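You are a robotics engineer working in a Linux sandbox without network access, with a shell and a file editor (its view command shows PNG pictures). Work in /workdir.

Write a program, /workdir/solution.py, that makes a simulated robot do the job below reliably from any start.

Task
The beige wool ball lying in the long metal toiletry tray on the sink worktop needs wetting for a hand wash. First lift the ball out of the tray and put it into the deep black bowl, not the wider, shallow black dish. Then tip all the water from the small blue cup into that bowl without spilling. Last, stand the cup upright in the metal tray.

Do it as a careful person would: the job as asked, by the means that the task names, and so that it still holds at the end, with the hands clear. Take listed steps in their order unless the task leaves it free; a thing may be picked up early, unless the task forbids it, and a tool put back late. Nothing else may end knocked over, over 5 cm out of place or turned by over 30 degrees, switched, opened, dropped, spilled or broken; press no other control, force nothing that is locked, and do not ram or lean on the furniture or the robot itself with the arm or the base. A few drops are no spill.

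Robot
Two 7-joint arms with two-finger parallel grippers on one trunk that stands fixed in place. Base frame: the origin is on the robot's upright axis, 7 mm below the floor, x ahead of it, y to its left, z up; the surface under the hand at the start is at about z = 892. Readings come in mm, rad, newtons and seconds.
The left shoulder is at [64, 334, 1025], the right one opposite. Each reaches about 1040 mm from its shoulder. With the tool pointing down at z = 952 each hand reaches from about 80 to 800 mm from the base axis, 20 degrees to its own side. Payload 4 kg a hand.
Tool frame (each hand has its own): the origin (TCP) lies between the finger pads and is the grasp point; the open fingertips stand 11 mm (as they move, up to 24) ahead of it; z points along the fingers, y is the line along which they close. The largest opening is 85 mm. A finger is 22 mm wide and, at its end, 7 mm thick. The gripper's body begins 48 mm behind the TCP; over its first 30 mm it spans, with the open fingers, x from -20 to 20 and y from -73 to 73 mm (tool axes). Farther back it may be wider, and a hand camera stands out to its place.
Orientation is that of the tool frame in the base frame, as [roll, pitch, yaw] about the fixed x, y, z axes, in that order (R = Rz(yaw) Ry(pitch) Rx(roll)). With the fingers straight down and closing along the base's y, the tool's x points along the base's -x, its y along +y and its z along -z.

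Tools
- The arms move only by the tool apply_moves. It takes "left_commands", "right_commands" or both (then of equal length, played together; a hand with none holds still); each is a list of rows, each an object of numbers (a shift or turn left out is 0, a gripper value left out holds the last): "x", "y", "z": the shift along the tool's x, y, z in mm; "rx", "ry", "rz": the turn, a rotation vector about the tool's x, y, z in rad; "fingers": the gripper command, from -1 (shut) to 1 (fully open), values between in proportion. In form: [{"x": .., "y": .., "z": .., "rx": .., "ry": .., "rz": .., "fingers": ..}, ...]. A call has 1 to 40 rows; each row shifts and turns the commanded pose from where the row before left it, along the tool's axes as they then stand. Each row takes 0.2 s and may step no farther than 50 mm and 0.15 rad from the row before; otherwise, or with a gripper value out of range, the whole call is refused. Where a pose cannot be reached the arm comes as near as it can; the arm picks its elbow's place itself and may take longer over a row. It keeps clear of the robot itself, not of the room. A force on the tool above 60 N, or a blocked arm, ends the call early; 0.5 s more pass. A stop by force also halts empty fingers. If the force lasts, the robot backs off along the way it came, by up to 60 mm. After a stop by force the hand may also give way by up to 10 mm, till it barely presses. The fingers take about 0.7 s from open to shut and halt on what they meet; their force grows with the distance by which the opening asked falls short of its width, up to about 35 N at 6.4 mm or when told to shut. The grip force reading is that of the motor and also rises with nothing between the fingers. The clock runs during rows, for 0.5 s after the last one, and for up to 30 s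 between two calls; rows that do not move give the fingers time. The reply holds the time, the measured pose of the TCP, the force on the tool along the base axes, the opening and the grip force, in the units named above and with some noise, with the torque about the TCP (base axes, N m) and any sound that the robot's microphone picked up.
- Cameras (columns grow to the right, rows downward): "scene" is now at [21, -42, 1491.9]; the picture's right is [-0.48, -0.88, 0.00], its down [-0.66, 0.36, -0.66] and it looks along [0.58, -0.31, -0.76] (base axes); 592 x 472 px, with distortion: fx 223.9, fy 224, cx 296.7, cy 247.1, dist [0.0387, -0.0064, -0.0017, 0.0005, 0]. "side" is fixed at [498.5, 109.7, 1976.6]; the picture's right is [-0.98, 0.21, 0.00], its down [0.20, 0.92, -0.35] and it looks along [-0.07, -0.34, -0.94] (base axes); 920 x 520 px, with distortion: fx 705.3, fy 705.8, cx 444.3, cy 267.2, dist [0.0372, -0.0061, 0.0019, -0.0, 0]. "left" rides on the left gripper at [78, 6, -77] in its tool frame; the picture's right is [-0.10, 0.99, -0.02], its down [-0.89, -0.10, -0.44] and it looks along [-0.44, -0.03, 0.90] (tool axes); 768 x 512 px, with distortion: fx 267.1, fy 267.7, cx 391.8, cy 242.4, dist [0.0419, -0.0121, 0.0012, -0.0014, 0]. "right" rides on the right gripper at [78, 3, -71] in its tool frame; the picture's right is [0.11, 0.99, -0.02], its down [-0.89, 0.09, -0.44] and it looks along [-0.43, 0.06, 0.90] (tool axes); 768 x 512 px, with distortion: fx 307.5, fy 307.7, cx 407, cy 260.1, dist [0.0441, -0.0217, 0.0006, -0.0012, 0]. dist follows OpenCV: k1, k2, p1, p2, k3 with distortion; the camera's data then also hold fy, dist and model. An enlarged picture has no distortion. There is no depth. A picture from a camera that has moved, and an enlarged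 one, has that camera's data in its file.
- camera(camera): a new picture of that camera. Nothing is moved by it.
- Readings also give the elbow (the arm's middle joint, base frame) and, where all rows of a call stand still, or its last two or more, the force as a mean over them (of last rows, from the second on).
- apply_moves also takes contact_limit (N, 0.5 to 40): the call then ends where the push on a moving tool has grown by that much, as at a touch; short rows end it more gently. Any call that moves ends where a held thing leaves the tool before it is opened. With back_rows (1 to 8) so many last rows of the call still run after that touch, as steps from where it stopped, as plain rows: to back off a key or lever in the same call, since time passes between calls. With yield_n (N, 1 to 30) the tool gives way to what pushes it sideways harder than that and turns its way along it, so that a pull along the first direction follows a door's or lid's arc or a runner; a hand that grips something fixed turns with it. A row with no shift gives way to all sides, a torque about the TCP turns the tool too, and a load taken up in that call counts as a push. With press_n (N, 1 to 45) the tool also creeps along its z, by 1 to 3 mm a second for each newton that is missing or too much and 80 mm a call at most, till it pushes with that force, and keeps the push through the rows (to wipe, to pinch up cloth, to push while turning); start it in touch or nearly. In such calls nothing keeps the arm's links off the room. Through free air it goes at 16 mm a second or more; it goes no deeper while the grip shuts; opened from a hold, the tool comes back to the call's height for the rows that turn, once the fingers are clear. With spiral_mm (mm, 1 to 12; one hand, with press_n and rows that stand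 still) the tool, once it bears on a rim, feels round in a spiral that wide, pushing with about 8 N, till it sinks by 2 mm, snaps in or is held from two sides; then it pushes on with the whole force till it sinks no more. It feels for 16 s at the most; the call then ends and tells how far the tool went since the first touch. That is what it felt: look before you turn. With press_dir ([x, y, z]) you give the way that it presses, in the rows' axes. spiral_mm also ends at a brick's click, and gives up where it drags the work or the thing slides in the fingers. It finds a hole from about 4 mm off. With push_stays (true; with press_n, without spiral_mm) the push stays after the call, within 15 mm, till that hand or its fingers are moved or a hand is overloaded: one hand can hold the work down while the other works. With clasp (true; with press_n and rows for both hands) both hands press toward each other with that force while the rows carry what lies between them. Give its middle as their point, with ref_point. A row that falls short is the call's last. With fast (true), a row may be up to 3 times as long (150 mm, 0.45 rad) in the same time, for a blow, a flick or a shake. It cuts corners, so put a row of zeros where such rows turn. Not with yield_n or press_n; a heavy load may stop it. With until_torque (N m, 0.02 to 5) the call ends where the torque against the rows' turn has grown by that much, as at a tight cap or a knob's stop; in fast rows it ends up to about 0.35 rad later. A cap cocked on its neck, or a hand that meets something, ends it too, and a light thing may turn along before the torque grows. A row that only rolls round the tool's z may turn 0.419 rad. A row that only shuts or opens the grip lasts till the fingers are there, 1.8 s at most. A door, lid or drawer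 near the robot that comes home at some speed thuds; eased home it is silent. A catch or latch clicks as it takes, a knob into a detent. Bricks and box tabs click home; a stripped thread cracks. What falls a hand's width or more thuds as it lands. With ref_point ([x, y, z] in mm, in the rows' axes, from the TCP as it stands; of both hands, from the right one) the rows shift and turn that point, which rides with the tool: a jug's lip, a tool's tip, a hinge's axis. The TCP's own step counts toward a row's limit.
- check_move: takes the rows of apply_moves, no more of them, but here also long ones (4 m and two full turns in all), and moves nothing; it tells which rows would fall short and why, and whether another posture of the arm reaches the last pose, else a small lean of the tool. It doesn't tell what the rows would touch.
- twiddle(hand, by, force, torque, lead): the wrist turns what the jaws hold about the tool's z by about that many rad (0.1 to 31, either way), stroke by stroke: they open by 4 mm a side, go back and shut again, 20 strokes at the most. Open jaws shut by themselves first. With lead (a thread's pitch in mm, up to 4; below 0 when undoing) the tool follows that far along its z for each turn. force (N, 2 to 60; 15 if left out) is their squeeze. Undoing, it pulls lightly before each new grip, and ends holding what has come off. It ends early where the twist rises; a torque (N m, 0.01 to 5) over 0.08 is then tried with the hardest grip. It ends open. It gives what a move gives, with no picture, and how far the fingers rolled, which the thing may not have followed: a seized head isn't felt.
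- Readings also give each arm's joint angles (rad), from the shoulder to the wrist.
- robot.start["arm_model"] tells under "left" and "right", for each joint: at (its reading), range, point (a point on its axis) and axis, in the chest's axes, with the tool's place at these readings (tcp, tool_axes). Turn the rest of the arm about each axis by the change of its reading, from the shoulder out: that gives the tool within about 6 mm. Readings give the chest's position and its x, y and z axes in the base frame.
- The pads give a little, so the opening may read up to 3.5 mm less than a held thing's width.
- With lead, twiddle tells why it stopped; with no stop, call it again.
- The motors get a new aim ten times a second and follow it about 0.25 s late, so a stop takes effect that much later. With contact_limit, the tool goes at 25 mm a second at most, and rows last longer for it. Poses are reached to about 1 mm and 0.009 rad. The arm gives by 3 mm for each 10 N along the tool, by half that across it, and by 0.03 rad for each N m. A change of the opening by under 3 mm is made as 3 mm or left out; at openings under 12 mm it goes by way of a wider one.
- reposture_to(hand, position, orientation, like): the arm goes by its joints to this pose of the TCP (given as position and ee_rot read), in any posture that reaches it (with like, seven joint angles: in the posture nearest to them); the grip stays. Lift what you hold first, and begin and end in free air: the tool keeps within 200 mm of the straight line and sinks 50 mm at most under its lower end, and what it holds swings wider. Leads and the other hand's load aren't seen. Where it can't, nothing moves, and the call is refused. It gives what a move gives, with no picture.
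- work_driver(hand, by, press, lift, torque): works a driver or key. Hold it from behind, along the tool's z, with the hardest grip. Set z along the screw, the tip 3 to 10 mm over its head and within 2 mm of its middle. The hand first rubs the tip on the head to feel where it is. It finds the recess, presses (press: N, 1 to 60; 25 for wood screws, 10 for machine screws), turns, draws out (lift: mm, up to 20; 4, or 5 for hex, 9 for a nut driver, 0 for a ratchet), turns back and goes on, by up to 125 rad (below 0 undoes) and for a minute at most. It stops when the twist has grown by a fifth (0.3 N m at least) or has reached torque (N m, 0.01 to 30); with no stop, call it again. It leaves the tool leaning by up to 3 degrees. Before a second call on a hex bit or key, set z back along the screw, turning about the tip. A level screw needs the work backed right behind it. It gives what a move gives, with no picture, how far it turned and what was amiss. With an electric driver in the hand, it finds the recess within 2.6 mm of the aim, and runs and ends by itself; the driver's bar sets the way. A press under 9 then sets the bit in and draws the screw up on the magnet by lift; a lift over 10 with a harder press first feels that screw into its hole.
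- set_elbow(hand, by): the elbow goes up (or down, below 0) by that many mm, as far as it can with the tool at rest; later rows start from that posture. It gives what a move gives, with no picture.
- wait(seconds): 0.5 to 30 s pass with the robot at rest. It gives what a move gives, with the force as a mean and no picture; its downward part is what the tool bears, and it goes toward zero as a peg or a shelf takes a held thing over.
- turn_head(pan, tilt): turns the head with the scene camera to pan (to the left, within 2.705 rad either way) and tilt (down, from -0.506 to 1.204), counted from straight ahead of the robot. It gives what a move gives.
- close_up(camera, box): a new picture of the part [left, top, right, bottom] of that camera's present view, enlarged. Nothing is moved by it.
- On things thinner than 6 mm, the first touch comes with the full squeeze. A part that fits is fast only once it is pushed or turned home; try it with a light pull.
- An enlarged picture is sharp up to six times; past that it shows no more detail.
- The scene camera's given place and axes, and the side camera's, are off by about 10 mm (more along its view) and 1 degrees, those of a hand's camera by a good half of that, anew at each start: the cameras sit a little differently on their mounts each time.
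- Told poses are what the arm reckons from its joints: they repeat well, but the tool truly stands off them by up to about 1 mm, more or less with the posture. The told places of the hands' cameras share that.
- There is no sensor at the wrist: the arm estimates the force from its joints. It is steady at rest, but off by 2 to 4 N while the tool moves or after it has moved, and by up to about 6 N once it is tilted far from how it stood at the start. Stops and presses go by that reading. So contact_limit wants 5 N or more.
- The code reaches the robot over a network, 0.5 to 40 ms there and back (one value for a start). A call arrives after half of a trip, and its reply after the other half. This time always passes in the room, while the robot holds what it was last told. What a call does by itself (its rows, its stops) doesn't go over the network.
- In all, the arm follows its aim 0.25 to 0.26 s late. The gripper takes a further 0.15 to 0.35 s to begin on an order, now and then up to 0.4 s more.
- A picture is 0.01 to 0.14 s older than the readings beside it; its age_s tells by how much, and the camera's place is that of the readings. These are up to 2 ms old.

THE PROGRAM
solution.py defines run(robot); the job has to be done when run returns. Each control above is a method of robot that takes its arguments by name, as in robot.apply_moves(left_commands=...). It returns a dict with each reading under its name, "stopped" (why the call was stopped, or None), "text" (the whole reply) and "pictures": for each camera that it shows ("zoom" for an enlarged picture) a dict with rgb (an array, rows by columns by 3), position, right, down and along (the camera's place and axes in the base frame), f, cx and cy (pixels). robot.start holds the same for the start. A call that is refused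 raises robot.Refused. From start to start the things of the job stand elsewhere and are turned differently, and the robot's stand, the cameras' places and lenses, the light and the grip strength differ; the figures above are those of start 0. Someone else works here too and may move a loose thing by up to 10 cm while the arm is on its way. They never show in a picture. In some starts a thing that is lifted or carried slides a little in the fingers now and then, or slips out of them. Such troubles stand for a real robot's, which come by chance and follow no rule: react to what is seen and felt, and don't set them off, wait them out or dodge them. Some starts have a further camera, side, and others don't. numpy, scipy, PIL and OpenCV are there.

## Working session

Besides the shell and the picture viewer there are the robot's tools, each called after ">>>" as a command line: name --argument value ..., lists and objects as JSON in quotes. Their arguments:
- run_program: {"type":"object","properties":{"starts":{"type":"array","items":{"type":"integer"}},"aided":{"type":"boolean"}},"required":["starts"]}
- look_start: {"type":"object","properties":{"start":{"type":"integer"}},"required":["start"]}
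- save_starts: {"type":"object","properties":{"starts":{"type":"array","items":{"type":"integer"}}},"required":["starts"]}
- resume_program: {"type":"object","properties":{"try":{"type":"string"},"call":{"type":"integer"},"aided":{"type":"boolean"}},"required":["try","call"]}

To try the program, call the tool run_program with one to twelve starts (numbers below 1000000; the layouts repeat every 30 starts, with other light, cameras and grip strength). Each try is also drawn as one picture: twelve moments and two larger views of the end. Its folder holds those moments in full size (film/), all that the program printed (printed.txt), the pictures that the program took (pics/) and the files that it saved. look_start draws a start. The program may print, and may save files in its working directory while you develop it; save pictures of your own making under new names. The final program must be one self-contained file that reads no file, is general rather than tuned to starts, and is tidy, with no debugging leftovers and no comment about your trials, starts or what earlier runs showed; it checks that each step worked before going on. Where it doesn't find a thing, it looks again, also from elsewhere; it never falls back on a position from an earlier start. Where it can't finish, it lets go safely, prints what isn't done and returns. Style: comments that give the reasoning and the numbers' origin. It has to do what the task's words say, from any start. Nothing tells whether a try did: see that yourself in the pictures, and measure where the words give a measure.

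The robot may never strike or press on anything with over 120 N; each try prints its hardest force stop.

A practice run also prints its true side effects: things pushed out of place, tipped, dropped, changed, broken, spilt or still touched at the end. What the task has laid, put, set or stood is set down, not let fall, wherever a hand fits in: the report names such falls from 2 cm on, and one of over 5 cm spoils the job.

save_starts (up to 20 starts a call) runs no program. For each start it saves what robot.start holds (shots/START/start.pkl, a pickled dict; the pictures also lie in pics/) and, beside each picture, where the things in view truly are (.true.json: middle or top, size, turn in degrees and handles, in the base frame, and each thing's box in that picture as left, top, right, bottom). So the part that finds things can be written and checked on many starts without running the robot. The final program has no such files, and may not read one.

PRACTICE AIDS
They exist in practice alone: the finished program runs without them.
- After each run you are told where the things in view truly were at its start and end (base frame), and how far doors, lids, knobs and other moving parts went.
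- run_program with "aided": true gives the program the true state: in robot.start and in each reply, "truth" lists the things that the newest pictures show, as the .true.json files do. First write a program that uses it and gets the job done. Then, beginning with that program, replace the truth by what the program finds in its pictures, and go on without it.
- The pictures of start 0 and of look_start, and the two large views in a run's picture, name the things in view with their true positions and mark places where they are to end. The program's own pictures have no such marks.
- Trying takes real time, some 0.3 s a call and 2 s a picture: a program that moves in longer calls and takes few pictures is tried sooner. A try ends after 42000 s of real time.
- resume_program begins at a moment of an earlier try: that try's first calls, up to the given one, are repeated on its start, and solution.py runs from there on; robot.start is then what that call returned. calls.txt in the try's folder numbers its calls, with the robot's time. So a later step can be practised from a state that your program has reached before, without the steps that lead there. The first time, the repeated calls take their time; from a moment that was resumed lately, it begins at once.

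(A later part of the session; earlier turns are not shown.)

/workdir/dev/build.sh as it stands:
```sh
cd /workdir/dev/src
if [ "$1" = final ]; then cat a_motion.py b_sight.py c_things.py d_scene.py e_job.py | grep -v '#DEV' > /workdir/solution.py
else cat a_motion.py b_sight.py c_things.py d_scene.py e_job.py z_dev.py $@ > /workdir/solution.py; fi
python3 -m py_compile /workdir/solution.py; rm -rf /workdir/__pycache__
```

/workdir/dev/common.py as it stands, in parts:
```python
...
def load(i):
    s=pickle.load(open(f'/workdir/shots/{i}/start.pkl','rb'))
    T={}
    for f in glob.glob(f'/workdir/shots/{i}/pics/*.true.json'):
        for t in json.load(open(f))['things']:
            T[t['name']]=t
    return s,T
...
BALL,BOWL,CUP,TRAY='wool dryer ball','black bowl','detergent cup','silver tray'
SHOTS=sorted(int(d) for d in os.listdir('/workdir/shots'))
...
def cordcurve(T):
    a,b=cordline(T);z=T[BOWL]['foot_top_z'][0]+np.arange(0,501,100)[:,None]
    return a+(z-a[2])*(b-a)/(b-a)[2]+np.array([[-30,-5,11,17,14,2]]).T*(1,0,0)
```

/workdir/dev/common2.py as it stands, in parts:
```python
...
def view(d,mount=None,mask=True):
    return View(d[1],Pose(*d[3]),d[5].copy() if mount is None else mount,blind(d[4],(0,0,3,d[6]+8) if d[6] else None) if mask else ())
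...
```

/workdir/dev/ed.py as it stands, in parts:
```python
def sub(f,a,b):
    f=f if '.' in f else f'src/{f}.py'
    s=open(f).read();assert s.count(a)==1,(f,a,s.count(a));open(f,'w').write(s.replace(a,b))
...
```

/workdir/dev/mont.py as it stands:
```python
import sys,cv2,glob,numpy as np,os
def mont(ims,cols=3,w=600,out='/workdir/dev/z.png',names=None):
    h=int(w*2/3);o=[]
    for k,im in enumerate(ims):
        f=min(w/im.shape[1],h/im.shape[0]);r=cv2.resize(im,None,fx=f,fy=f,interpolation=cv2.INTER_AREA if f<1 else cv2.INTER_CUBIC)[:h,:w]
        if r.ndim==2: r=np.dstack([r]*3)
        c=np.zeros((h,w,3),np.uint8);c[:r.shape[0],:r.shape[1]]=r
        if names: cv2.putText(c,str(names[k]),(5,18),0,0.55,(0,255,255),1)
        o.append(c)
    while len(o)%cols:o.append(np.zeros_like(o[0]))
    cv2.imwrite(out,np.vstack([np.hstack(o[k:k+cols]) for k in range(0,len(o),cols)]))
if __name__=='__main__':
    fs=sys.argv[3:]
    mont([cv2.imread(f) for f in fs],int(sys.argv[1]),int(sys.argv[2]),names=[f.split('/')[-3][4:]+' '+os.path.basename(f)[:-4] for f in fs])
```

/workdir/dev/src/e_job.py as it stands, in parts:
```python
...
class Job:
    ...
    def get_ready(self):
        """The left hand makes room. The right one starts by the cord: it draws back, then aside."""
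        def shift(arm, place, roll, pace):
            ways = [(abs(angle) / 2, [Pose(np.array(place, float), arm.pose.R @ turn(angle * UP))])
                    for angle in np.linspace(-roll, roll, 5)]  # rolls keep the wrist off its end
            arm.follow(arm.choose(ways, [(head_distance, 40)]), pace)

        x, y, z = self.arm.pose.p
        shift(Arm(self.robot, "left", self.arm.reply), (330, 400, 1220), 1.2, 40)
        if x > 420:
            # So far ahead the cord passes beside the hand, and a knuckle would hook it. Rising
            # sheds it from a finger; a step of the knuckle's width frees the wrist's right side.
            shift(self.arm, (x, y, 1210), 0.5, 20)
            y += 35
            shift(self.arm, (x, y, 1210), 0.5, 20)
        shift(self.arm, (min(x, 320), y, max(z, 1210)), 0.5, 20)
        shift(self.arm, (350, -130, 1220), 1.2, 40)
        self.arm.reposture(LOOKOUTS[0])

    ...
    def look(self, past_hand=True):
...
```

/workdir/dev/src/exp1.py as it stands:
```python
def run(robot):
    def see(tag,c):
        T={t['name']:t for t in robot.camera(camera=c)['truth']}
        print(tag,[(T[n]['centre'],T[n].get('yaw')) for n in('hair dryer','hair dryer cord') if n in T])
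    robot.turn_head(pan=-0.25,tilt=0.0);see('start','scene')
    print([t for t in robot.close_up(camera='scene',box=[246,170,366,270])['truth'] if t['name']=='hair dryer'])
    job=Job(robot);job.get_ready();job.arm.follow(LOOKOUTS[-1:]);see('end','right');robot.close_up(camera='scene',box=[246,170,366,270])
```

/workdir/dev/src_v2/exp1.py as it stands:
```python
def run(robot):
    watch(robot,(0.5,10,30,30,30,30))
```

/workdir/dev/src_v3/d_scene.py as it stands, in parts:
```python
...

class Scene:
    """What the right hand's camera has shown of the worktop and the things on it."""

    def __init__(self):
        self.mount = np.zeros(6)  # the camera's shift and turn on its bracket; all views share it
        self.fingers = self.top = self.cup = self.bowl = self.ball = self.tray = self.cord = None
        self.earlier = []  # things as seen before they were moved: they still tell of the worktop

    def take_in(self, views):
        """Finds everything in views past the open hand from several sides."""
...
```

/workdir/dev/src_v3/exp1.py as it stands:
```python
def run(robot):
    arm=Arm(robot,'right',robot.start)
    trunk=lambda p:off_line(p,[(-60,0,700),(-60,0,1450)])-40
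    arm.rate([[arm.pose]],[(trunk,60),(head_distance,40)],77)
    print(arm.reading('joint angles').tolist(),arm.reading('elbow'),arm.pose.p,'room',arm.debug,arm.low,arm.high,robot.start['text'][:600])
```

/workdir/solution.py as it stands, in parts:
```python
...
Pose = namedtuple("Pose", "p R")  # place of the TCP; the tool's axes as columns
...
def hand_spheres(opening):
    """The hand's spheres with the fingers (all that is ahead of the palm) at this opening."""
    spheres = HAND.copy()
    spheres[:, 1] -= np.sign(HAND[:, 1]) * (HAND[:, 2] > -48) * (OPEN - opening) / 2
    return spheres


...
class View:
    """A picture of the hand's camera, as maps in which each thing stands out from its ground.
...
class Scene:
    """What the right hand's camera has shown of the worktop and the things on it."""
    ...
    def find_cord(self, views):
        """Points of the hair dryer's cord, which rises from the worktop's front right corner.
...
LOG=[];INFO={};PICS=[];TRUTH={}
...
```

```bash
cd /workdir/dev; cat src/c_things.py src/z_dev.py common.py; ls /workdir/shots | tr '\n' ' '
```

```text
# ---------------------------------------------------------------- the things

class Thing:
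    """A thing of the job, known by its outline, with the views that show it where it now is.

    Its numbers are x, y and z of its foot and its size; its other measures are given as shares of
    that size. A kind of thing names the MAP on which it is higher than its ground, the step that
    counts as FULL contrast there, and the score above which it is CLEAR: about midway between
    those of the thing itself and of look-alikes.
    """

    RAISED = 0.0  # of its foot above the worktop

    def __init__(self, numbers, views):
        self.numbers, self.views = numbers, list(views)

    @property
    def foot(self):
        return self.numbers[:3].copy()

    @property
    def size(self):
        return self.numbers[3]

    @property
    def height(self):
        return self.HEIGHT * self.size

    @property
    def centre(self):
        return self.foot + self.height / 2 * UP

    @property
    def score(self):
        return self.scores(self.numbers[None], self.views)[0]

    def checked(self, bonus=0.0):
        if self.score + bonus < self.CLEAR:
            raise Trouble(f"the {self.NAME} is not to be seen")
        return self

    @classmethod
    def trace(cls, numbers, view, count=64):
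        return view.maps[cls.MAP], view.project(cls.outline(numbers, view.eye.p, count)), cls.FULL

    @classmethod
    def edges(cls, candidates, view, blur):
        """The contrast at each point of the candidates' outlines, if they may be `blur` mm off."""
        image, pixels, _ = cls.trace(candidates, view, 24 if blur else 64)
        reach = 2 + blur * view.focal[0] / norm(candidates[:, :3] - view.eye.p)
        return fall(image, pixels, reach[:, None, None])

    @classmethod
    def scores(cls, candidates, views, blur=0):
        """The share of each candidate's outline that shows; a few hidden parts don't count."""
        edges = np.hstack([cls.edges(candidates, view, blur) for view in views])
        count = np.maximum(np.isfinite(edges).sum(1), 0.7 * edges.shape[1] / np.sqrt(len(views)))
        return np.nansum(np.clip(edges / cls.FULL, 0, 1), 1) / count

    @classmethod
    def fitted(cls, views, start, slack, **options):
        return cls(fit(lambda numbers: [cls.trace(numbers, view) for view in views],
                       start, slack[:len(start)], **options), views)

    @classmethod
    def find(cls, views, candidates, slack):
        """Fits the five most promising candidates to the views, and gives the best."""
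        scores = np.concatenate([cls.scores(candidates[first:first + 5000], views, STEP / 2)
                                 for first in range(0, len(candidates), 5000)])
        fits = []
        for _ in range(5):
            start = candidates[scores.argmax()]
            scores[norm(candidates[:, :2] - start[:2]) < 1.5 * STEP] = -1
            fits.append(cls.fitted(views, start, slack))
        cls.last = np.array([f.score for f in fits]), np.array([f.numbers for f in fits])  #DEV
        return max(fits, key=lambda thing: thing.score)


class Cup(Thing):
    """Its size is the rim's radius; about 68 mm across at the rim, 64 at the base and 30 high."""

    NAME, MAP, FULL, CLEAR = "cup", "blue", 0.5, 0.55
    HEIGHT, BASE = 0.89, 0.94

    @classmethod
    def outline(cls, numbers, eye, count):
        foot, size, out = numbers[..., None, :3], numbers[..., None, 3:], circle(count)
        rim, base = foot + size * (out + cls.HEIGHT * UP), foot + size * cls.BASE * out
        facing = ((eye - rim) * (cls.HEIGHT * out - (1 - cls.BASE) * UP)).sum(-1) > 0
        return np.where(facing[..., None], base, rim)  # the wall shows where it faces the eye

    def bareness(self, view):
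        """Water looks grey, the bare floor deep blue and darker: this is then some 0.7 higher."""
        def ring(name, share):
            points = self.foot + share * (self.size * circle(48) + self.height * UP)
            return np.nanmedian(read(view.maps[name], view.project(points)))

        return ring("blue", 0.45) + ring("dark", 0.45) - ring("dark", 0.94)


class Bowl(Thing):
    """Its size is the rim's radius; about 180 mm across and 83 high, unlike the shallow dish.

    The outline is the rim alone, since the glossy outside mirrors the bright worktop.
    """

    NAME, MAP, FULL, CLEAR = "bowl", "dark", 0.6, 0.35
    HEIGHT = 0.92
    # The inside from the middle to the rim's outer edge: radius and height.
    PROFILE = np.array(
        [(0, 0.05), (0.5, 0.05), (0.72, 0.2), (0.87, 0.5), (0.97, HEIGHT), (1.03, HEIGHT)])

    @classmethod
    def outline(cls, numbers, eye, count):
        return numbers[..., None, :3] + numbers[..., None, 3:] * (circle(count) + cls.HEIGHT * UP)

    @property
    def mouth(self):
        return self.foot + self.height * UP

    def distance(self, points):
        offsets = points - self.foot
        section = np.stack([norm(offsets[..., :2]), offsets[..., 2]], -1)
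        return off_line(section, self.size * self.PROFILE)

    def holds(self, thing):
        return norm((thing.foot - self.foot)[:2]) < 0.7 * self.size


class Ball(Thing):
    """Its size is its radius; it is about as wide as the cup, and a little flat where it lies."""

    NAME, MAP, FULL, CLEAR = "ball", "beige", 0.2, 0.5
    HEIGHT, RAISED = 1.94, FLOOR

    @classmethod
    def outline(cls, numbers, eye, count):
        centre = numbers[..., :3] + cls.HEIGHT / 2 * numbers[..., 3:] * UP
        return horizon(centre, numbers[..., 3], eye, count)

    @classmethod
    def edges(cls, candidates, view, blur):
        """On the bare worktop its edge is faint, but it is sharp, and the wool inside is even."""
        if blur:
            return super().edges(candidates, view, blur)
        image, pixels, _ = cls.trace(candidates, view)
        return 3 * (fall(image, pixels, 2) - np.abs(fall(image, pixels, 2, -4)))


class Tray(Thing):
    """Its size is its length; about 275 by 106 mm, with the rim's edge 20 above the worktop.

    It lies along the wall. Toiletries stand in its right half; a fifth number is the heading
    toward the left, free end.
    """

    NAME, MAP, FULL, CLEAR = "tray", "dark", 0.5, 0.5
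    WIDTH, HEIGHT = 0.387, 0.075

    @classmethod
    def outline(cls, numbers, eye, count):
        """The rim round the free part, with less of the front, which mirrors the worktop."""
        corners = np.array([(-0.4, -1), (1, -1), (1, 1), (0.2, 1)]) * (0.5, cls.WIDTH / 2)
        shares = (np.arange(count)[:, None] + 0.5) * 3 / count
        along, across = (np.interp(shares, range(4), values) for values in corners.T)
        foot, size, heading = numbers[..., None, :3], numbers[..., None, 3:4], numbers[..., 4:]
        rim = along * level(heading) + across * level(heading + 90) + cls.HEIGHT * UP
        return foot + size * rim

    @classmethod
    def edges(cls, candidates, view, blur):
        """Its polished rim is both dark and bright, so the contrast is always taken well apart.

        The long sides alone would fit anywhere along it, so they count only with the free end.
        """
        edges = super().edges(candidates, view, STEP / 2)
        free_end = np.nan_to_num(np.split(edges, 3, axis=1)[1])
        return np.minimum(edges, 2 * np.median(free_end, 1, keepdims=True))

    @property
    def axes(self):
        """Toward the free end and away from the wall, as columns."""
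        return level(self.numbers[4] + np.array([0, 90])).T

    def holds(self, cup):
        room = self.size / 2 * np.array([1, self.WIDTH]) - cup.BASE * cup.size
        return all(np.abs((cup.foot - self.foot) @ self.axes) < room)


import pickle, sys, time, traceback
np.set_printoptions(precision=2,suppress=True,linewidth=200)
LOG=[];INFO={};PICS=[];TRUTH={}
NAMES=dict(ball='wool dryer ball',bowl='black bowl',cup='detergent cup',tray='silver tray')
def dev(*a): LOG.append(' '.join(map(str,a)))
_look,_run,_insist,_track,_letgo=Job.look,run,Job.insist,Scene.track,Job.let_go
class Spy:
    def __init__(s,r): s.r=r
    def __getattr__(s,n):
        f=getattr(s.r,n)
        if n not in('apply_moves','set_elbow') or getattr(s.r,'__class__').__name__=='Fake': return f
        def g(**k):
            r=f(**k);dev('      @',n[:3],len(k.get('right_commands',[])),r['time'],np.array(r['right_joint angles']),np.array(r['right_elbow']).round());return r
        return g
    def camera(s,**k):
        s.last=s.r.camera(**k);TRUTH.update({t['name']:t for t in s.last.get('truth',[])});return s.last
def look(self,past_hand=True):
    v=_look(self,past_hand);arm=self.arm;p=dict(self.robot.last['pictures']['right']);p['rgb']=cv2.imencode('.png',p['rgb'])[1]
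    names=[f.name for f in traceback.extract_stack()];tag='.'.join(names[len(names)-names[::-1].index('insist'):-1])
    PICS.append((tag,p,dict(TRUTH),tuple(arm.pose),float(arm.reading('width')),v.mount.copy(),self.load and self.load.size,{n:getattr(self.scene,n) and getattr(self.scene,n).numbers.copy() for n in NAMES}))
    dev(len(PICS)-1,tag,arm.reply['time'],'w',arm.reading('width'),arm.reading('finger_force'),'F',arm.reading('contact_force'),'p',arm.pose.p.round())
    return v
def err(t):
    T=TRUTH.get(NAMES[t.NAME])
    return T and (t.centre-T['centre']).round(1)
def track(self,thing,*a,**k):
    _track(self,thing,*a,**k);LOG[-1]+=f' err {err(thing)}'
def insist(self,step):
    t=time.process_time();ok=_insist(self,step);S=self.scene
    dev('==',step.__name__,ok,'t',self.arm.reply['time'],'cpu %.1f'%(time.process_time()-t),'top',S.top)
    if step.__name__=="survey" and ok and PICS: dev('  ',*[f'{n} {t.numbers.round(1)} {t.score:.2f} {err(t)}' for n in NAMES for t in [getattr(S,n)]])
    return ok
def let_go(self): dev('TROUBLE',sys.exc_info()[1]);_letgo(self)
Job.look,Job.insist,Scene.track,Job.let_go=look,insist,track,let_go
def run(robot):
    try: _run(Spy(robot))
    finally:
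        if PICS: pickle.dump(PICS,open('pics.pkl','wb'));open('log.txt','w').write('\n'.join(LOG)+'\n')
import pickle, json, glob, os, numpy as np, cv2
def load(i):
    s=pickle.load(open(f'/workdir/shots/{i}/start.pkl','rb'))
    T={}
    for f in glob.glob(f'/workdir/shots/{i}/pics/*.true.json'):
        for t in json.load(open(f))['things']:
            T[t['name']]=t
    return s,T
def pics(run):
    out=[]
    for tag,p,T,pose,w in pickle.load(open(f'/workdir/runs/{run}/pics.pkl','rb')):
        if p['rgb'].ndim<3: p['rgb']=cv2.imdecode(p['rgb'],1)
        out.append((tag,p,T,pose,w))
    return out
RUNS=[f'014_start{i}' for i in (5,6,8,9,10,11,12,13,15,16,18,19)]
def proj(p,P):
    R=np.array([p['right'],p['down'],p['along']]);K=np.array([[p['f'],0,p['cx']],[0,p.get('fy',p['f']),p['cy']],[0,0,1]])
    return cv2.projectPoints((np.reshape(P,(-1,3))-p['position'])@R.T,np.zeros(3),np.zeros(3),K,np.array(p.get('dist',[0]*5),float))[0][:,0]
def show(rgb,g=0.7): return np.ascontiguousarray(((rgb[...,::-1]/255.)**g*255).astype(np.uint8))
def crop(im,c,w): return cv2.getRectSubPix(im,(int(w),int(w*2/3)),tuple(map(float,c)))
BALL,BOWL,CUP,TRAY='wool dryer ball','black bowl','detergent cup','silver tray'
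SHOTS=sorted(int(d) for d in os.listdir('/workdir/shots'))
def cordline(T):
    c=np.array(T['hair dryer cord']['corners']);top=T[BOWL]['foot_top_z'][0]
    return c[np.argmin(np.abs(c[:,2]-top+45))],c[np.argmax(c[:,2])]
RUNS+=[f'020_start{i}' for i in (38,68,98,128,36,66,96,126,156)]

def cordcurve(T):
    a,b=cordline(T);z=T[BOWL]['foot_top_z'][0]+np.arange(0,501,100)[:,None]
    return a+(z-a[2])*(b-a)/(b-a)[2]+np.array([[-30,-5,11,17,14,2]]).T*(1,0,0)
0 1 10 102 106 108 11 12 122 126 128 129 13 14 15 152 156 158 159 16 17 18 182 186 188 189 19 2 212 216 218 219 246 248 249 276 278 279 3 30 308 31 32 33 338 34 35 36 37 38 39 4 40 42 43 45 46 48 49 5 6 62 63 66 68 69 7 72 76 78 8 9 92 93 96 98 99 
```

```bash
cd /workdir/dev; cat > q.py <<'E'
from common import *
np.set_printoptions(precision=0,suppress=True,linewidth=200)
for i in SHOTS:
    s,T=load(i)
    p=np.array(s['right_position'])
    if 'hair dryer cord' not in T or BOWL not in T: print(i,p,'no cord');continue
    c=cordcurve(T)
    f=lambda z:np.array([np.interp(z,c[:,2],c[:,k]) for k in (0,1)])
    print(i,i%30,p,np.round(s['right_ee_rot'],2).tolist(),'top',T[BOWL]['foot_top_z'][0],'cord-hand at +0,+60,+150,+250',*[f(p[2]+d)-p[:2] for d in(0,60,150,250)], 'side' in s['pictures'])
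E
python3 q.py
```

```text
0 0 [ 315. -335. 1224.] [3.14, 0.0, -3.14] top 892.0 cord-hand at +0,+60,+150,+250 [184. -84.] [226. -98.] [ 282. -118.] [ 293. -122.] True
1 1 [ 359. -408. 1203.] [3.14, 0.0, 3.14] top 871.0 cord-hand at +0,+60,+150,+250 [152. -21.] [195. -35.] [251. -57.] [262. -61.] True
2 2 [ 373. -336. 1129.] [3.14, 0.0, -3.14] top 951.0 cord-hand at +0,+60,+150,+250 [91. -1.] [141. -12.] [212. -28.] [281. -47.] True
3 3 [ 374. -336. 1129.] [3.14, 0.0, 3.14] top 949.0 cord-hand at +0,+60,+150,+250 [ 86. -47.] [137. -54.] [208. -66.] [279. -78.] True
4 4 [ 301. -347. 1215.] [-3.14, -0.0, 3.14] top 884.0 cord-hand at +0,+60,+150,+250 [184. -98.] [ 226. -112.] [ 282. -133.] [ 294. -138.] True
5 5 [ 300. -348. 1236.] [3.14, 0.0, -3.14] top 903.0 cord-hand at +0,+60,+150,+250 [216. -63.] [260. -75.] [317. -92.] [327. -95.] True
6 6 [ 374. -336. 1129.] [-3.14, 0.0, 3.14] top 974.0 cord-hand at +0,+60,+150,+250 [101.  31.] [155.  24.] [228.  14.] [301.   2.] True
7 7 [ 300. -227. 1219.] [3.14, 0.0, -3.14] top 859.0 cord-hand at +0,+60,+150,+250 [ 284. -141.] [ 326. -148.] [ 377. -158.] [ 377. -158.] True
8 8 [ 374. -336. 1129.] [-3.14, 0.0, -3.14] top 973.0 cord-hand at +0,+60,+150,+250 [48. 49.] [101.  43.] [175.  33.] [248.  22.] True
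9 9 [ 499. -335. 1129.] [-3.14, 0.0, 3.14] top 992.0 cord-hand at +0,+60,+150,+250 [-140.  -16.] [-88. -33.] [-17. -58.] [ 53. -86.] True
10 10 [ 355. -411. 1210.] [3.14, -0.0, -3.14] top 853.0 cord-hand at +0,+60,+150,+250 [139. -15.] [179. -30.] [230. -49.] [230. -49.] True
11 11 [ 337. -314. 1210.] [3.14, 0.0, 3.14] top 879.0 cord-hand at +0,+60,+150,+250 [ 177. -132.] [ 219. -147.] [ 275. -169.] [ 286. -174.] True
12 12 [ 499. -336. 1129.] [-3.14, 0.0, 3.14] top 945.0 cord-hand at +0,+60,+150,+250 [-104.  -61.] [-54. -72.] [ 16. -89.] [  85. -107.] True
13 13 [ 330. -320. 1220.] [-3.14, 0.0, -3.14] top 887.0 cord-hand at +0,+60,+150,+250 [187. -17.] [231. -25.] [289. -37.] [300. -39.] True
14 14 [ 341. -307. 1213.] [3.14, 0.0, -3.14] top 879.0 cord-hand at +0,+60,+150,+250 [ 158. -126.] [ 202. -135.] [ 260. -150.] [ 270. -153.] True
15 15 [ 355. -412. 1188.] [3.14, 0.0, 3.14] top 858.0 cord-hand at +0,+60,+150,+250 [162.   4.] [205. -10.] [261. -30.] [273. -35.] True
16 16 [ 374. -335. 1130.] [3.14, 0.0, -3.14] top 962.0 cord-hand at +0,+60,+150,+250 [ 55. -93.] [ 105. -108.] [ 175. -130.] [ 243. -155.] True
17 17 [ 338. -425. 1225.] [3.14, 0.0, 3.14] top 891.0 cord-hand at +0,+60,+150,+250 [154.  -2.] [196. -16.] [252. -38.] [262. -42.] True
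18 18 [ 374. -335. 1130.] [3.14, 0.0, -3.14] top 982.0 cord-hand at +0,+60,+150,+250 [ 31. -69.] [ 84. -82.] [ 157. -101.] [ 228. -123.] True
19 19 [ 345. -420. 1226.] [-3.14, 0.0, 3.14] top 866.0 cord-hand at +0,+60,+150,+250 [194.  32.] [235.  22.] [286.   9.] [286.   9.] True
30 0 [ 273. -370. 1224.] [-3.14, 0.0, -3.14] top 892.0 cord-hand at +0,+60,+150,+250 [226. -49.] [268. -63.] [325. -83.] [335. -87.] True
31 1 [ 290. -357. 1248.] [3.14, 0.0, 3.14] top 871.0 cord-hand at +0,+60,+150,+250 [254. -83.] [293. -97.] [ 332. -112.] [ 332. -112.] True
32 2 [ 374. -336. 1129.] [3.14, 0.0, 3.14] top 951.0 cord-hand at +0,+60,+150,+250 [90.  0.] [140. -11.] [211. -28.] [280. -46.] True
33 3 [ 373. -336. 1130.] [-3.14, 0.0, -3.14] top 949.0 cord-hand at +0,+60,+150,+250 [ 87. -47.] [138. -54.] [209. -66.] [280. -78.] True
34 4 [ 344. -420. 1216.] [-3.14, 0.0, -3.14] top 884.0 cord-hand at +0,+60,+150,+250 [141. -25.] [184. -39.] [240. -60.] [251. -64.] True
35 5 [ 332. -318. 1237.] [3.14, 0.0, -3.14] top 903.0 cord-hand at +0,+60,+150,+250 [184. -94.] [ 227. -105.] [ 284. -123.] [ 295. -126.] True
36 6 [ 374. -335. 1130.] [-3.14, 0.0, -3.14] top 974.0 cord-hand at +0,+60,+150,+250 [101.  31.] [155.  24.] [228.  14.] [301.   2.] True
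37 7 [ 295. -233. 1232.] [3.14, 0.0, -3.14] top 859.0 cord-hand at +0,+60,+150,+250 [ 298. -136.] [ 339. -144.] [ 382. -152.] [ 382. -152.] True
38 8 [ 374. -336. 1129.] [3.14, 0.0, -3.14] top 973.0 cord-hand at +0,+60,+150,+250 [48. 49.] [102.  43.] [176.  33.] [249.  22.] True
39 9 [ 374. -335. 1129.] [3.14, 0.0, -3.14] top 992.0 cord-hand at +0,+60,+150,+250 [-31. -25.] [ 24. -41.] [ 96. -64.] [169. -90.] True
40 10 [ 357. -409. 1182.] [3.14, 0.0, 3.14] top 853.0 cord-hand at +0,+60,+150,+250 [117. -10.] [159. -25.] [215. -46.] [228. -51.] True
42 12 [ 373. -336. 1129.] [-3.14, 0.0, -3.14] top 945.0 cord-hand at +0,+60,+150,+250 [ 21. -61.] [ 71. -72.] [141. -89.] [ 210. -107.] True
43 13 [ 357. -290. 1220.] [3.14, 0.0, 3.14] top 887.0 cord-hand at +0,+60,+150,+250 [160. -47.] [204. -55.] [262. -67.] [273. -69.] True
45 15 [ 321. -329. 1247.] [3.14, -0.0, -3.14] top 858.0 cord-hand at +0,+60,+150,+250 [237. -92.] [ 275. -105.] [ 307. -117.] [ 307. -117.] True
46 16 [ 373. -336. 1129.] [3.14, -0.0, 3.14] top 962.0 cord-hand at +0,+60,+150,+250 [ 55. -93.] [ 106. -108.] [ 176. -130.] [ 244. -155.] True
48 18 [ 373. -335. 1129.] [3.14, -0.0, 3.14] top 982.0 cord-hand at +0,+60,+150,+250 [ 31. -69.] [ 85. -81.] [ 157. -101.] [ 229. -122.] True
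49 19 [ 329. -322. 1220.] [-3.14, 0.0, -3.14] top 866.0 cord-hand at +0,+60,+150,+250 [206. -66.] [248. -76.] [303. -90.] [303. -90.] True
62 2 [ 373. -336. 1129.] [-3.14, 0.0, -3.14] top 951.0 cord-hand at +0,+60,+150,+250 [91. -1.] [142. -12.] [212. -28.] [281. -47.] True
63 3 [ 498. -336. 1130.] [3.14, 0.0, -3.14] top 949.0 cord-hand at +0,+60,+150,+250 [-37. -52.] [ 14. -58.] [ 85. -69.] [154. -80.] True
66 6 [ 373. -334. 1130.] [-3.14, 0.0, -3.14] top 974.0 cord-hand at +0,+60,+150,+250 [102.  30.] [156.  23.] [230.  13.] [302.   1.] True
68 8 [ 374. -335. 1130.] [-3.14, 0.0, -3.14] top 973.0 cord-hand at +0,+60,+150,+250 [48. 49.] [102.  43.] [176.  33.] [249.  22.] True
69 9 [ 374. -335. 1130.] [3.14, 0.0, 3.14] top 992.0 cord-hand at +0,+60,+150,+250 [-19.   9.] [ 33. -11.] [103. -41.] [172. -73.] True
72 12 [ 499. -335. 1129.] [-3.14, 0.0, 3.14] top 945.0 cord-hand at +0,+60,+150,+250 [-105.  -62.] [-55. -73.] [ 15. -89.] [  84. -108.] True
76 16 [ 374. -335. 1130.] [-3.14, 0.0, -3.14] top 962.0 cord-hand at +0,+60,+150,+250 [ 55. -93.] [ 106. -108.] [ 176. -130.] [ 244. -155.] True
78 18 [ 373. -335. 1129.] [3.14, 0.0, 3.14] top 982.0 cord-hand at +0,+60,+150,+250 [ 31. -69.] [ 85. -81.] [ 157. -101.] [ 228. -122.] True
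92 2 [ 374. -336. 1129.] [-3.14, 0.0, 3.14] top 951.0 cord-hand at +0,+60,+150,+250 [90. -0.] [141. -11.] [211. -28.] [280. -46.] True
93 3 [ 374. -335. 1129.] [-3.14, 0.0, -3.14] top 949.0 cord-hand at +0,+60,+150,+250 [ 87. -47.] [138. -55.] [209. -66.] [279. -79.] True
96 6 [ 374. -336. 1129.] [3.14, 0.0, 3.14] top 974.0 cord-hand at +0,+60,+150,+250 [101.  31.] [155.  24.] [229.  14.] [301.   3.] True
98 8 [ 373. -335. 1129.] [3.14, 0.0, -3.14] top 973.0 cord-hand at +0,+60,+150,+250 [49. 49.] [103.  42.] [176.  33.] [249.  22.] True
99 9 [ 374. -335. 1129.] [-3.14, 0.0, -3.14] top 992.0 cord-hand at +0,+60,+150,+250 [-29. -38.] [ 26. -51.] [ 99. -72.] [172. -95.] True
102 12 [ 499. -335. 1129.] [-3.14, 0.0, -3.14] top 945.0 cord-hand at +0,+60,+150,+250 [-104.  -62.] [-54. -73.] [ 16. -89.] [  85. -108.] True
106 16 [ 374. -335. 1129.] [3.14, 0.0, -3.14] top 962.0 cord-hand at +0,+60,+150,+250 [ 55. -93.] [ 106. -108.] [ 175. -130.] [ 244. -155.] True
108 18 [ 374. -335. 1129.] [3.14, 0.0, 3.14] top 982.0 cord-hand at +0,+60,+150,+250 [ 31. -69.] [ 84. -81.] [ 156. -101.] [ 228. -122.] True
122 2 [ 373. -336. 1129.] [3.14, 0.0, 3.14] top 951.0 cord-hand at +0,+60,+150,+250 [91. -1.] [141. -12.] [212. -28.] [281. -47.] True
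126 6 [ 373. -336. 1130.] [-3.14, 0.0, -3.14] top 974.0 cord-hand at +0,+60,+150,+250 [102.  31.] [156.  24.] [229.  14.] [302.   2.] True
128 8 [ 374. -335. 1129.] [-3.14, 0.0, 3.14] top 973.0 cord-hand at +0,+60,+150,+250 [48. 49.] [102.  42.] [176.  32.] [248.  22.] True
129 9 [ 499. -335. 1129.] [3.14, 0.0, -3.14] top 992.0 cord-hand at +0,+60,+150,+250 [-140.  -16.] [-88. -33.] [-17. -58.] [ 53. -86.] True
152 2 [ 374. -335. 1129.] [3.14, 0.0, 3.14] top 951.0 cord-hand at +0,+60,+150,+250 [90. -1.] [141. -12.] [211. -29.] [281. -47.] True
156 6 [ 374. -336. 1129.] [-3.14, 0.0, -3.14] top 974.0 cord-hand at +0,+60,+150,+250 [101.  31.] [155.  24.] [229.  14.] [301.   2.] True
158 8 [ 499. -335. 1129.] [-3.14, 0.0, 3.14] top 973.0 cord-hand at +0,+60,+150,+250 [-78.  44.] [-24.  39.] [49. 30.] [122.  21.] True
159 9 [ 499. -335. 1129.] [3.14, 0.0, 3.14] top 992.0 cord-hand at +0,+60,+150,+250 [-141.  -16.] [-88. -33.] [-17. -58.] [ 53. -86.] True
182 2 [ 374. -335. 1130.] [-3.14, 0.0, -3.14] top 951.0 cord-hand at +0,+60,+150,+250 [90. -1.] [141. -12.] [211. -29.] [281. -47.] True
186 6 [ 373. -336. 1129.] [-3.14, 0.0, 3.14] top 974.0 cord-hand at +0,+60,+150,+250 [101.  31.] [155.  24.] [229.  14.] [302.   3.] True
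188 8 [ 374. -335. 1129.] [3.14, 0.0, -3.14] top 973.0 cord-hand at +0,+60,+150,+250 [48. 49.] [102.  43.] [176.  33.] [249.  22.] True
189 9 [ 374. -335. 1129.] [3.14, 0.0, 3.14] top 992.0 cord-hand at +0,+60,+150,+250 [-18. -36.] [ 35. -50.] [106. -71.] [177. -93.] True
212 2 [ 374. -336. 1130.] [-3.14, 0.0, -3.14] top 951.0 cord-hand at +0,+60,+150,+250 [91. -0.] [142. -11.] [212. -28.] [281. -47.] True
216 6 [ 374. -336. 1129.] [3.14, 0.0, -3.14] top 974.0 cord-hand at +0,+60,+150,+250 [101.  31.] [154.  24.] [228.  14.] [301.   2.] True
218 8 [ 374. -335. 1130.] [-3.14, 0.0, -3.14] top 973.0 cord-hand at +0,+60,+150,+250 [48. 49.] [102.  42.] [176.  33.] [249.  22.] True
219 9 [ 374. -335. 1129.] [3.14, 0.0, -3.14] top 992.0 cord-hand at +0,+60,+150,+250 [-18. -36.] [ 35. -50.] [106. -71.] [177. -94.] True
246 6 [ 374. -335. 1129.] [3.14, 0.0, -3.14] top 974.0 cord-hand at +0,+60,+150,+250 [101.  31.] [155.  24.] [229.  14.] [302.   2.] True
248 8 [ 374. -335. 1129.] [3.14, 0.0, -3.14] top 973.0 cord-hand at +0,+60,+150,+250 [48. 49.] [102.  42.] [176.  32.] [249.  22.] True
249 9 [ 374. -336. 1129.] [-3.14, 0.0, -3.14] top 992.0 cord-hand at +0,+60,+150,+250 [-29. -37.] [ 26. -51.] [ 99. -71.] [172. -94.] True
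276 6 [ 373. -335. 1129.] [-3.14, 0.0, 3.14] top 974.0 cord-hand at +0,+60,+150,+250 [101.  31.] [155.  24.] [229.  14.] [302.   2.] True
278 8 [ 374. -336. 1129.] [3.14, 0.0, 3.14] top 973.0 cord-hand at +0,+60,+150,+250 [48. 49.] [102.  43.] [176.  33.] [249.  22.] True
279 9 [ 499. -335. 1129.] [-3.14, 0.0, -3.14] top 992.0 cord-hand at +0,+60,+150,+250 [-140.  -17.] [-87. -34.] [-17. -59.] [ 53. -87.] True
308 8 [ 374. -335. 1129.] [-3.14, 0.0, -3.14] top 973.0 cord-hand at +0,+60,+150,+250 [48. 49.] [102.  43.] [176.  33.] [249.  22.] True
338 8 [ 374. -335. 1129.] [-3.14, 0.0, -3.14] top 973.0 cord-hand at +0,+60,+150,+250 [48. 49.] [102.  43.] [176.  33.] [249.  22.] True
```

```bash
cd /workdir/dev; bash build.sh; cat t.py | head -30; cat > q.py <<'E'
from common import *
import sys; sys.path.insert(0,'/workdir'); sys.dont_write_bytecode=True
import solution as S
np.set_printoptions(precision=0,suppress=True,linewidth=200)
for i in SHOTS:
    s,T=load(i)
    p=np.array(s['right_position'])
    if p[0]<420: continue
    c=cordcurve(T)
    f=lambda c,z:np.array([np.interp(z,c[:,2],c[:,k]) for k in (0,1)])-p[:2]
    out=[]
    for cams in (['scene'],['scene','right'],['scene','right','left']):
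        sc=S.Scene();sc.top=p[2]-160
        pose=S.Pose(p,S.Rotation.from_euler('xyz',s['right_ee_rot']).as_matrix())
        blind=[sp+(0,0,0,5) for sp in S.hand_spheres(85) if sp[2]>-90]
        views=[S.View(s['pictures'][k],pose,sc.mount,blind if k=='right' else ()) for k in cams]
        e=sc.find_cord(views);out+=['|',f(e,p[2]),f(e,p[2]+100),S.LOG[-1].split()[-1][:4]]
    print(i,i%30,f(c,p[2]),f(c,p[2]+100),*out)
E
python3 q.py
```

```text
from common import *
from mont import mont
import time,sys
def dev(*a): pass
exec(''.join(open(f'/workdir/dev/src/{n}.py').read() for n in ('a_motion','b_sight','c_things','d_scene')))
np.set_printoptions(precision=2,suppress=True,linewidth=220)
def true(T,n):
    t=T[n];c=t['centre'];s=t['size'];z=t['foot_top_z'][0]
    if n==BALL: return np.array([c[0],c[1],c[2]-s[0]/2,s[0]/2])
    if n==TRAY: return np.array([c[0],c[1],z,s[1],(t['yaw']+90)%180])
    r=np.mean(s[:2])/2
    return np.array([c[0],c[1],c[2]-s[2]/2,r])
def blind(w,held=None):
    h=hand_spheres(w);h=h[(h[:,2]>-90)]+[0,0,0,5]
    return list(h)+([held] if held is not None else [])
def draw(p,pxs,w=None,k=2):
    o=cv2.resize(show(p['rgb']),None,fx=k,fy=k,interpolation=cv2.INTER_CUBIC)
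    for px,col in zip(pxs,[(0,0,255),(0,255,0),(255,255,0),(255,0,255),(0,255,255),(255,0,0)]*3):
        for q in px.reshape(-1,2):
            if np.isfinite(q).all(): cv2.circle(o,tuple(np.int32(q*k+k/2).tolist()),1 if w else 2,col,-1)
    return crop(o,np.nanmean(pxs[0].reshape(-1,2),0)*k,w*k) if w else o

SURV=sorted((d for d in os.listdir('/workdir/runs') if d.startswith('022')),key=lambda d:int(d[9:]))
def rep(c,o,t):
    s,f=c.last;far=norm(f[:,:2]-t[:2])>25
    return f"{c.__name__} {(o.numbers-t).round(1) if o else None} {max(list(s[~far])+[0]):.2f}/{max(list(s[far])+[0]):.2f}"
9 9 [-140.  -16.] [-56. -44.] | [-158.   18.] [-87.  -7.] 9.29 | [-158.   17.] [-86.  -8.] 9.34 | [-158.   17.] [-86.  -8.] 9.34
12 12 [-104.  -61.] [-22. -80.] | [-243.    6.] [-157.  -31.] 5.87 | [-242.    7.] [-156.  -31.] 5.86 | [-242.    7.] [-156.  -31.] 5.86
63 3 [-37. -52.] [ 47. -63.] | [106.  22.] [170.   2.] 8.56 | [118.   5.] [182.  -6.] 8.45 | [118.   5.] [182.  -6.] 8.45
72 12 [-105.  -62.] [-22. -80.] | [-214.  -14.] [-150.  -38.] 5.71 | [ 41. -19.] [105. -36.] 6.01 | [ 41. -19.] [105. -36.] 6.01
102 12 [-104.  -62.] [-21. -80.] | [-213.   -5.] [-147.  -27.] 5.40 | [ 16. -29.] [ 81. -54.] 5.59 | [ 16. -29.] [ 81. -54.] 5.59
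129 9 [-140.  -16.] [-56. -44.] | [-176.   17.] [-110.   -2.] 9.57 | [-176.   17.] [-110.   -2.] 9.57 | [-176.   17.] [-110.   -2.] 9.57
158 8 [-78.  44.] [ 9. 35.] | [ 68. 107.] [133.  88.] 8.24 | [ 66. 108.] [134.  89.] 10.1 | [ 66. 108.] [134.  89.] 10.1
159 9 [-141.  -16.] [-56. -44.] | [-169.   10.] [-99. -11.] 9.16 | [-169.   10.] [-99. -11.] 9.16 | [-169.   10.] [-99. -11.] 9.16
279 9 [-140.  -17.] [-56. -45.] | [-148.  -20.] [-76. -42.] 9.55 | [-148.  -20.] [-76. -42.] 9.55 | [-148.  -20.] [-76. -42.] 9.55
```

```bash
cd /workdir/dev; ls ../shots/9/pics; python3 mont.py 3 560 $(for i in 9 12 63 158 69 8; do ls ../shots/$i/pics/*right.png; done)
```

```text
000_left.json
000_left.png
000_left.true.json
000_right.json
000_right.png
000_right.true.json
000_scene.json
000_scene.png
000_scene.true.json
000_side.json
000_side.png
000_side.true.json
```

View /workdir/dev/z.png

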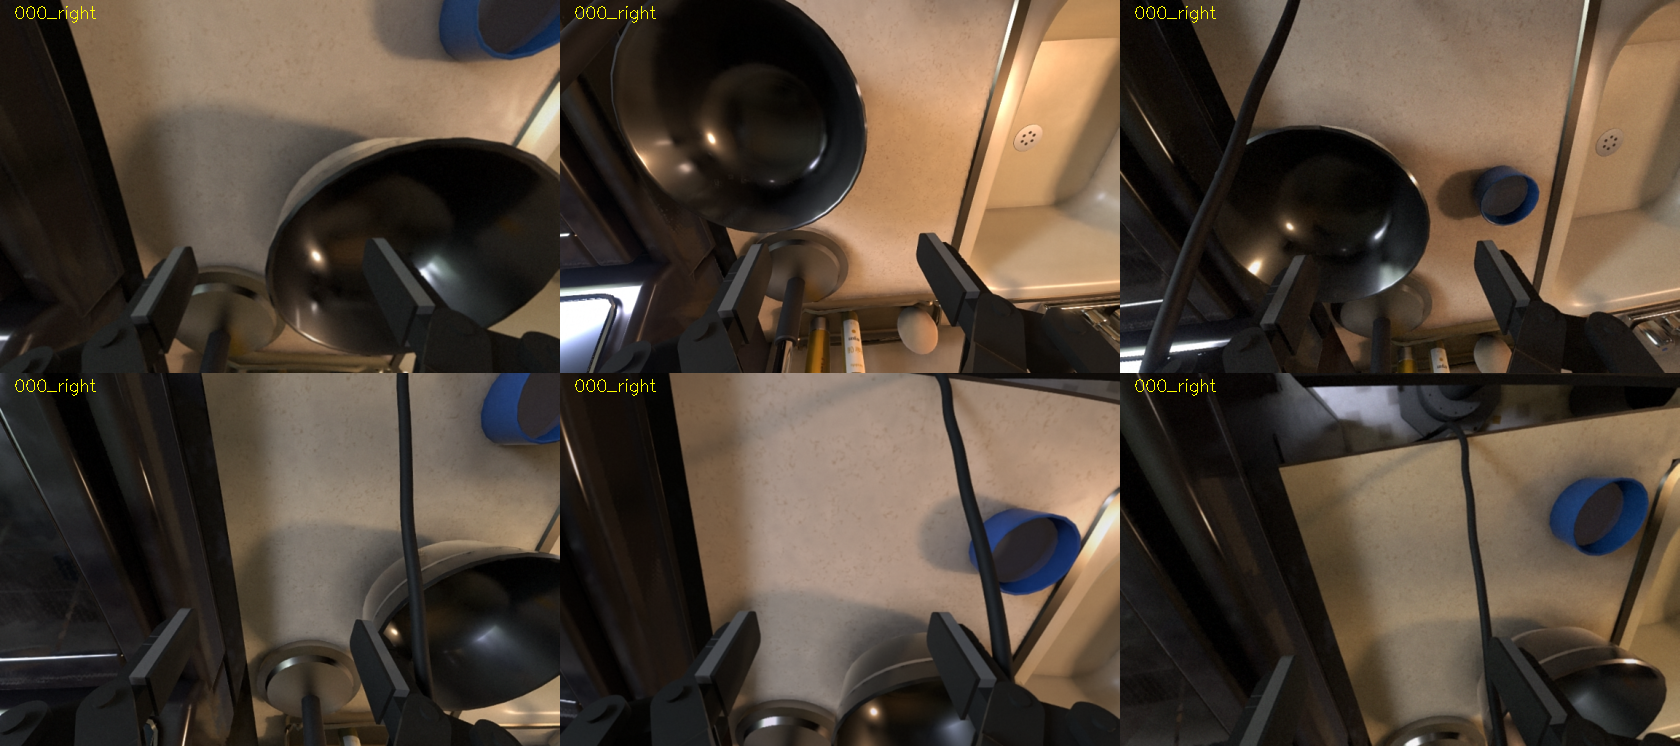

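```bash
cd /workdir/dev; cat > q.py <<'E'
from t import *
for i in SHOTS:
    s,T=load(i)
    p=np.array(s['right_position'])
    if p[2]>1140: continue
    c=cordcurve(T)
    f=lambda c,z:np.array([np.interp(z,c[:,2],c[:,k]) for k in (0,1)])-p[:2]
    v=View(s['pictures']['right'],None,np.zeros(6))
    thin=cv2.morphologyEx(v.whole,cv2.MORPH_BLACKHAT,np.ones((1,45)))
    x,y=v.middle.astype(int)
    print('%d(%d)%s dy %d: %.2f'%(i,i%30,'*'*int(p[0]>420),f(c,p[2])[1],np.median(thin[:y,x:].max(1))),end=' | ')
E
python3 q.py
```

```text
2(2) dy 0: 1.43 | 3(3) dy -46: 0.64 | 6(6) dy 30: 0.48 | 8(8) dy 49: 1.27 | 9(9)* dy -16: 0.30 | 12(12)* dy -61: 0.78 | 16(16) dy -93: 0.68 | 18(18) dy -69: 0.48 | 32(2) dy 0: 1.48 | 33(3) dy -46: 0.62 | 36(6) dy 30: 1.14 | 38(8) dy 49: 1.39 | 39(9) dy -24: 0.10 | 42(12) dy -61: 0.72 | 46(16) dy -92: 0.54 | 48(18) dy -68: 0.42 | 62(2) dy 0: 0.61 | 63(3)* dy -51: 0.80 | 66(6) dy 29: 1.15 | 68(8) dy 49: 1.43 | 69(9) dy 8: 1.44 | 72(12)* dy -61: 0.74 | 76(16) dy -93: 0.60 | 78(18) dy -68: 0.45 | 92(2) dy 0: 1.51 | 93(3) dy -47: 0.54 | 96(6) dy 31: 0.88 | 98(8) dy 48: 1.45 | 99(9) dy -37: 0.28 | 102(12)* dy -61: 0.71 | 106(16) dy -93: 0.51 | 108(18) dy -68: 0.47 | 122(2) dy 0: 1.31 | 126(6) dy 31: 1.10 | 128(8) dy 48: 1.50 | 129(9)* dy -16: 0.24 | 152(2) dy 0: 1.44 | 156(6) dy 31: 0.78 | 158(8)* dy 44: 1.39 | 159(9)* dy -16: 0.26 | 182(2) dy -1: 0.80 | 186(6) dy 31: 0.75 | 188(8) dy 49: 1.46 | 189(9) dy -36: 0.37 | 212(2) dy 0: 0.63 | 216(6) dy 30: 0.84 | 218(8) dy 48: 1.38 | 219(9) dy -36: 0.35 | 246(6) dy 30: 1.33 | 248(8) dy 48: 1.37 | 249(9) dy -36: 0.45 | 276(6) dy 30: 1.05 | 278(8) dy 49: 1.37 | 279(9)* dy -16: 0.22 | 308(8) dy 49: 1.50 | 338(8) dy 49: 1.42 | 
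```

```bash
cd /workdir/dev; sed -i 's/thin=cv2.morphologyEx(v.whole,cv2.MORPH_BLACKHAT,np.ones((1,45)))/thin=cv2.morphologyEx(maximum_filter(v.whole,7),cv2.MORPH_BLACKHAT,np.ones((1,45)))/' q.py; python3 q.py
```

```text
2(2) dy 0: 0.69 | 3(3) dy -46: 0.63 | 6(6) dy 30: 0.31 | 8(8) dy 49: 0.95 | 9(9)* dy -16: 0.26 | 12(12)* dy -61: 0.66 | 16(16) dy -93: 0.42 | 18(18) dy -69: 0.29 | 32(2) dy 0: 1.07 | 33(3) dy -46: 0.53 | 36(6) dy 30: 0.80 | 38(8) dy 49: 1.10 | 39(9) dy -24: 0.09 | 42(12) dy -61: 0.62 | 46(16) dy -92: 0.28 | 48(18) dy -68: 0.26 | 62(2) dy 0: 0.35 | 63(3)* dy -51: 0.71 | 66(6) dy 29: 0.72 | 68(8) dy 49: 1.16 | 69(9) dy 8: 1.22 | 72(12)* dy -61: 0.61 | 76(16) dy -93: 0.37 | 78(18) dy -68: 0.22 | 92(2) dy 0: 0.91 | 93(3) dy -47: 0.56 | 96(6) dy 31: 0.74 | 98(8) dy 48: 1.11 | 99(9) dy -37: 0.14 | 102(12)* dy -61: 0.63 | 106(16) dy -93: 0.35 | 108(18) dy -68: 0.27 | 122(2) dy 0: 0.61 | 126(6) dy 31: 0.77 | 128(8) dy 48: 1.24 | 129(9)* dy -16: 0.15 | 152(2) dy 0: 0.78 | 156(6) dy 31: 0.40 | 158(8)* dy 44: 1.13 | 159(9)* dy -16: 0.15 | 182(2) dy -1: 0.47 | 186(6) dy 31: 0.41 | 188(8) dy 49: 1.04 | 189(9) dy -36: 0.13 | 212(2) dy 0: 0.35 | 216(6) dy 30: 0.47 | 218(8) dy 48: 0.97 | 219(9) dy -36: 0.15 | 246(6) dy 30: 0.82 | 248(8) dy 48: 1.09 | 249(9) dy -36: 0.19 | 276(6) dy 30: 0.86 | 278(8) dy 49: 0.98 | 279(9)* dy -16: 0.12 | 308(8) dy 49: 1.11 | 338(8) dy 49: 1.15 | 
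```

```bash
cd /workdir/dev; cat ed.py; cat > e1.py <<'E'
from ed import *
sub('e_job','''            # So far ahead the cord passes beside the hand, and a knuckle would hook it. Rising
            # sheds it from a finger; a step of the knuckle's width frees the wrist's right side.
            shift(self.arm, (x, y, 1210), 0.5, 20)
            y += 35
            shift(self.arm, (x, y, 1210), 0.5, 20)
''','''            # So far ahead the cord passes beside the hand, and a knuckle would hook it. Rising
            # sheds it from a finger; a step away by the knuckle's width frees the wrist.
            away = -35 if cord_on_left(self.look()) else 35
            shift(self.arm, (x, y, 1210), 0.5, 20)
            y += away
            shift(self.arm, (x, y, 1210), 0.5, 20)
''')
sub('d_scene','''class Scene:
''','''def cord_on_left(view):
    """Whether the cord passes on the robot's left of a hand that stands as at the start.

    It then crosses the picture's upper right quarter as a line that is 1.4 darker than its
    ground; the sink's rim there is 0.8 darker at most.
    """
    column, row = view.middle.astype(int)
    lines = cv2.morphologyEx(view.whole, cv2.MORPH_BLACKHAT, np.ones((1, 45)))
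    return np.median(lines[:row, column:].max(1)) > 1.1


class Scene:
''')
E
python3 e1.py; bash build.sh exp1.py
```

```text
def sub(f,a,b):
    f=f if '.' in f else f'src/{f}.py'
    s=open(f).read();assert s.count(a)==1,(f,a,s.count(a));open(f,'w').write(s.replace(a,b))
def block(f,a,z,b):
    f=f if '.' in f else f'src/{f}.py'
    s=open(f).read();i=s.index(a);j=s.index(z,i);open(f,'w').write(s[:i]+b+s[j:])
```

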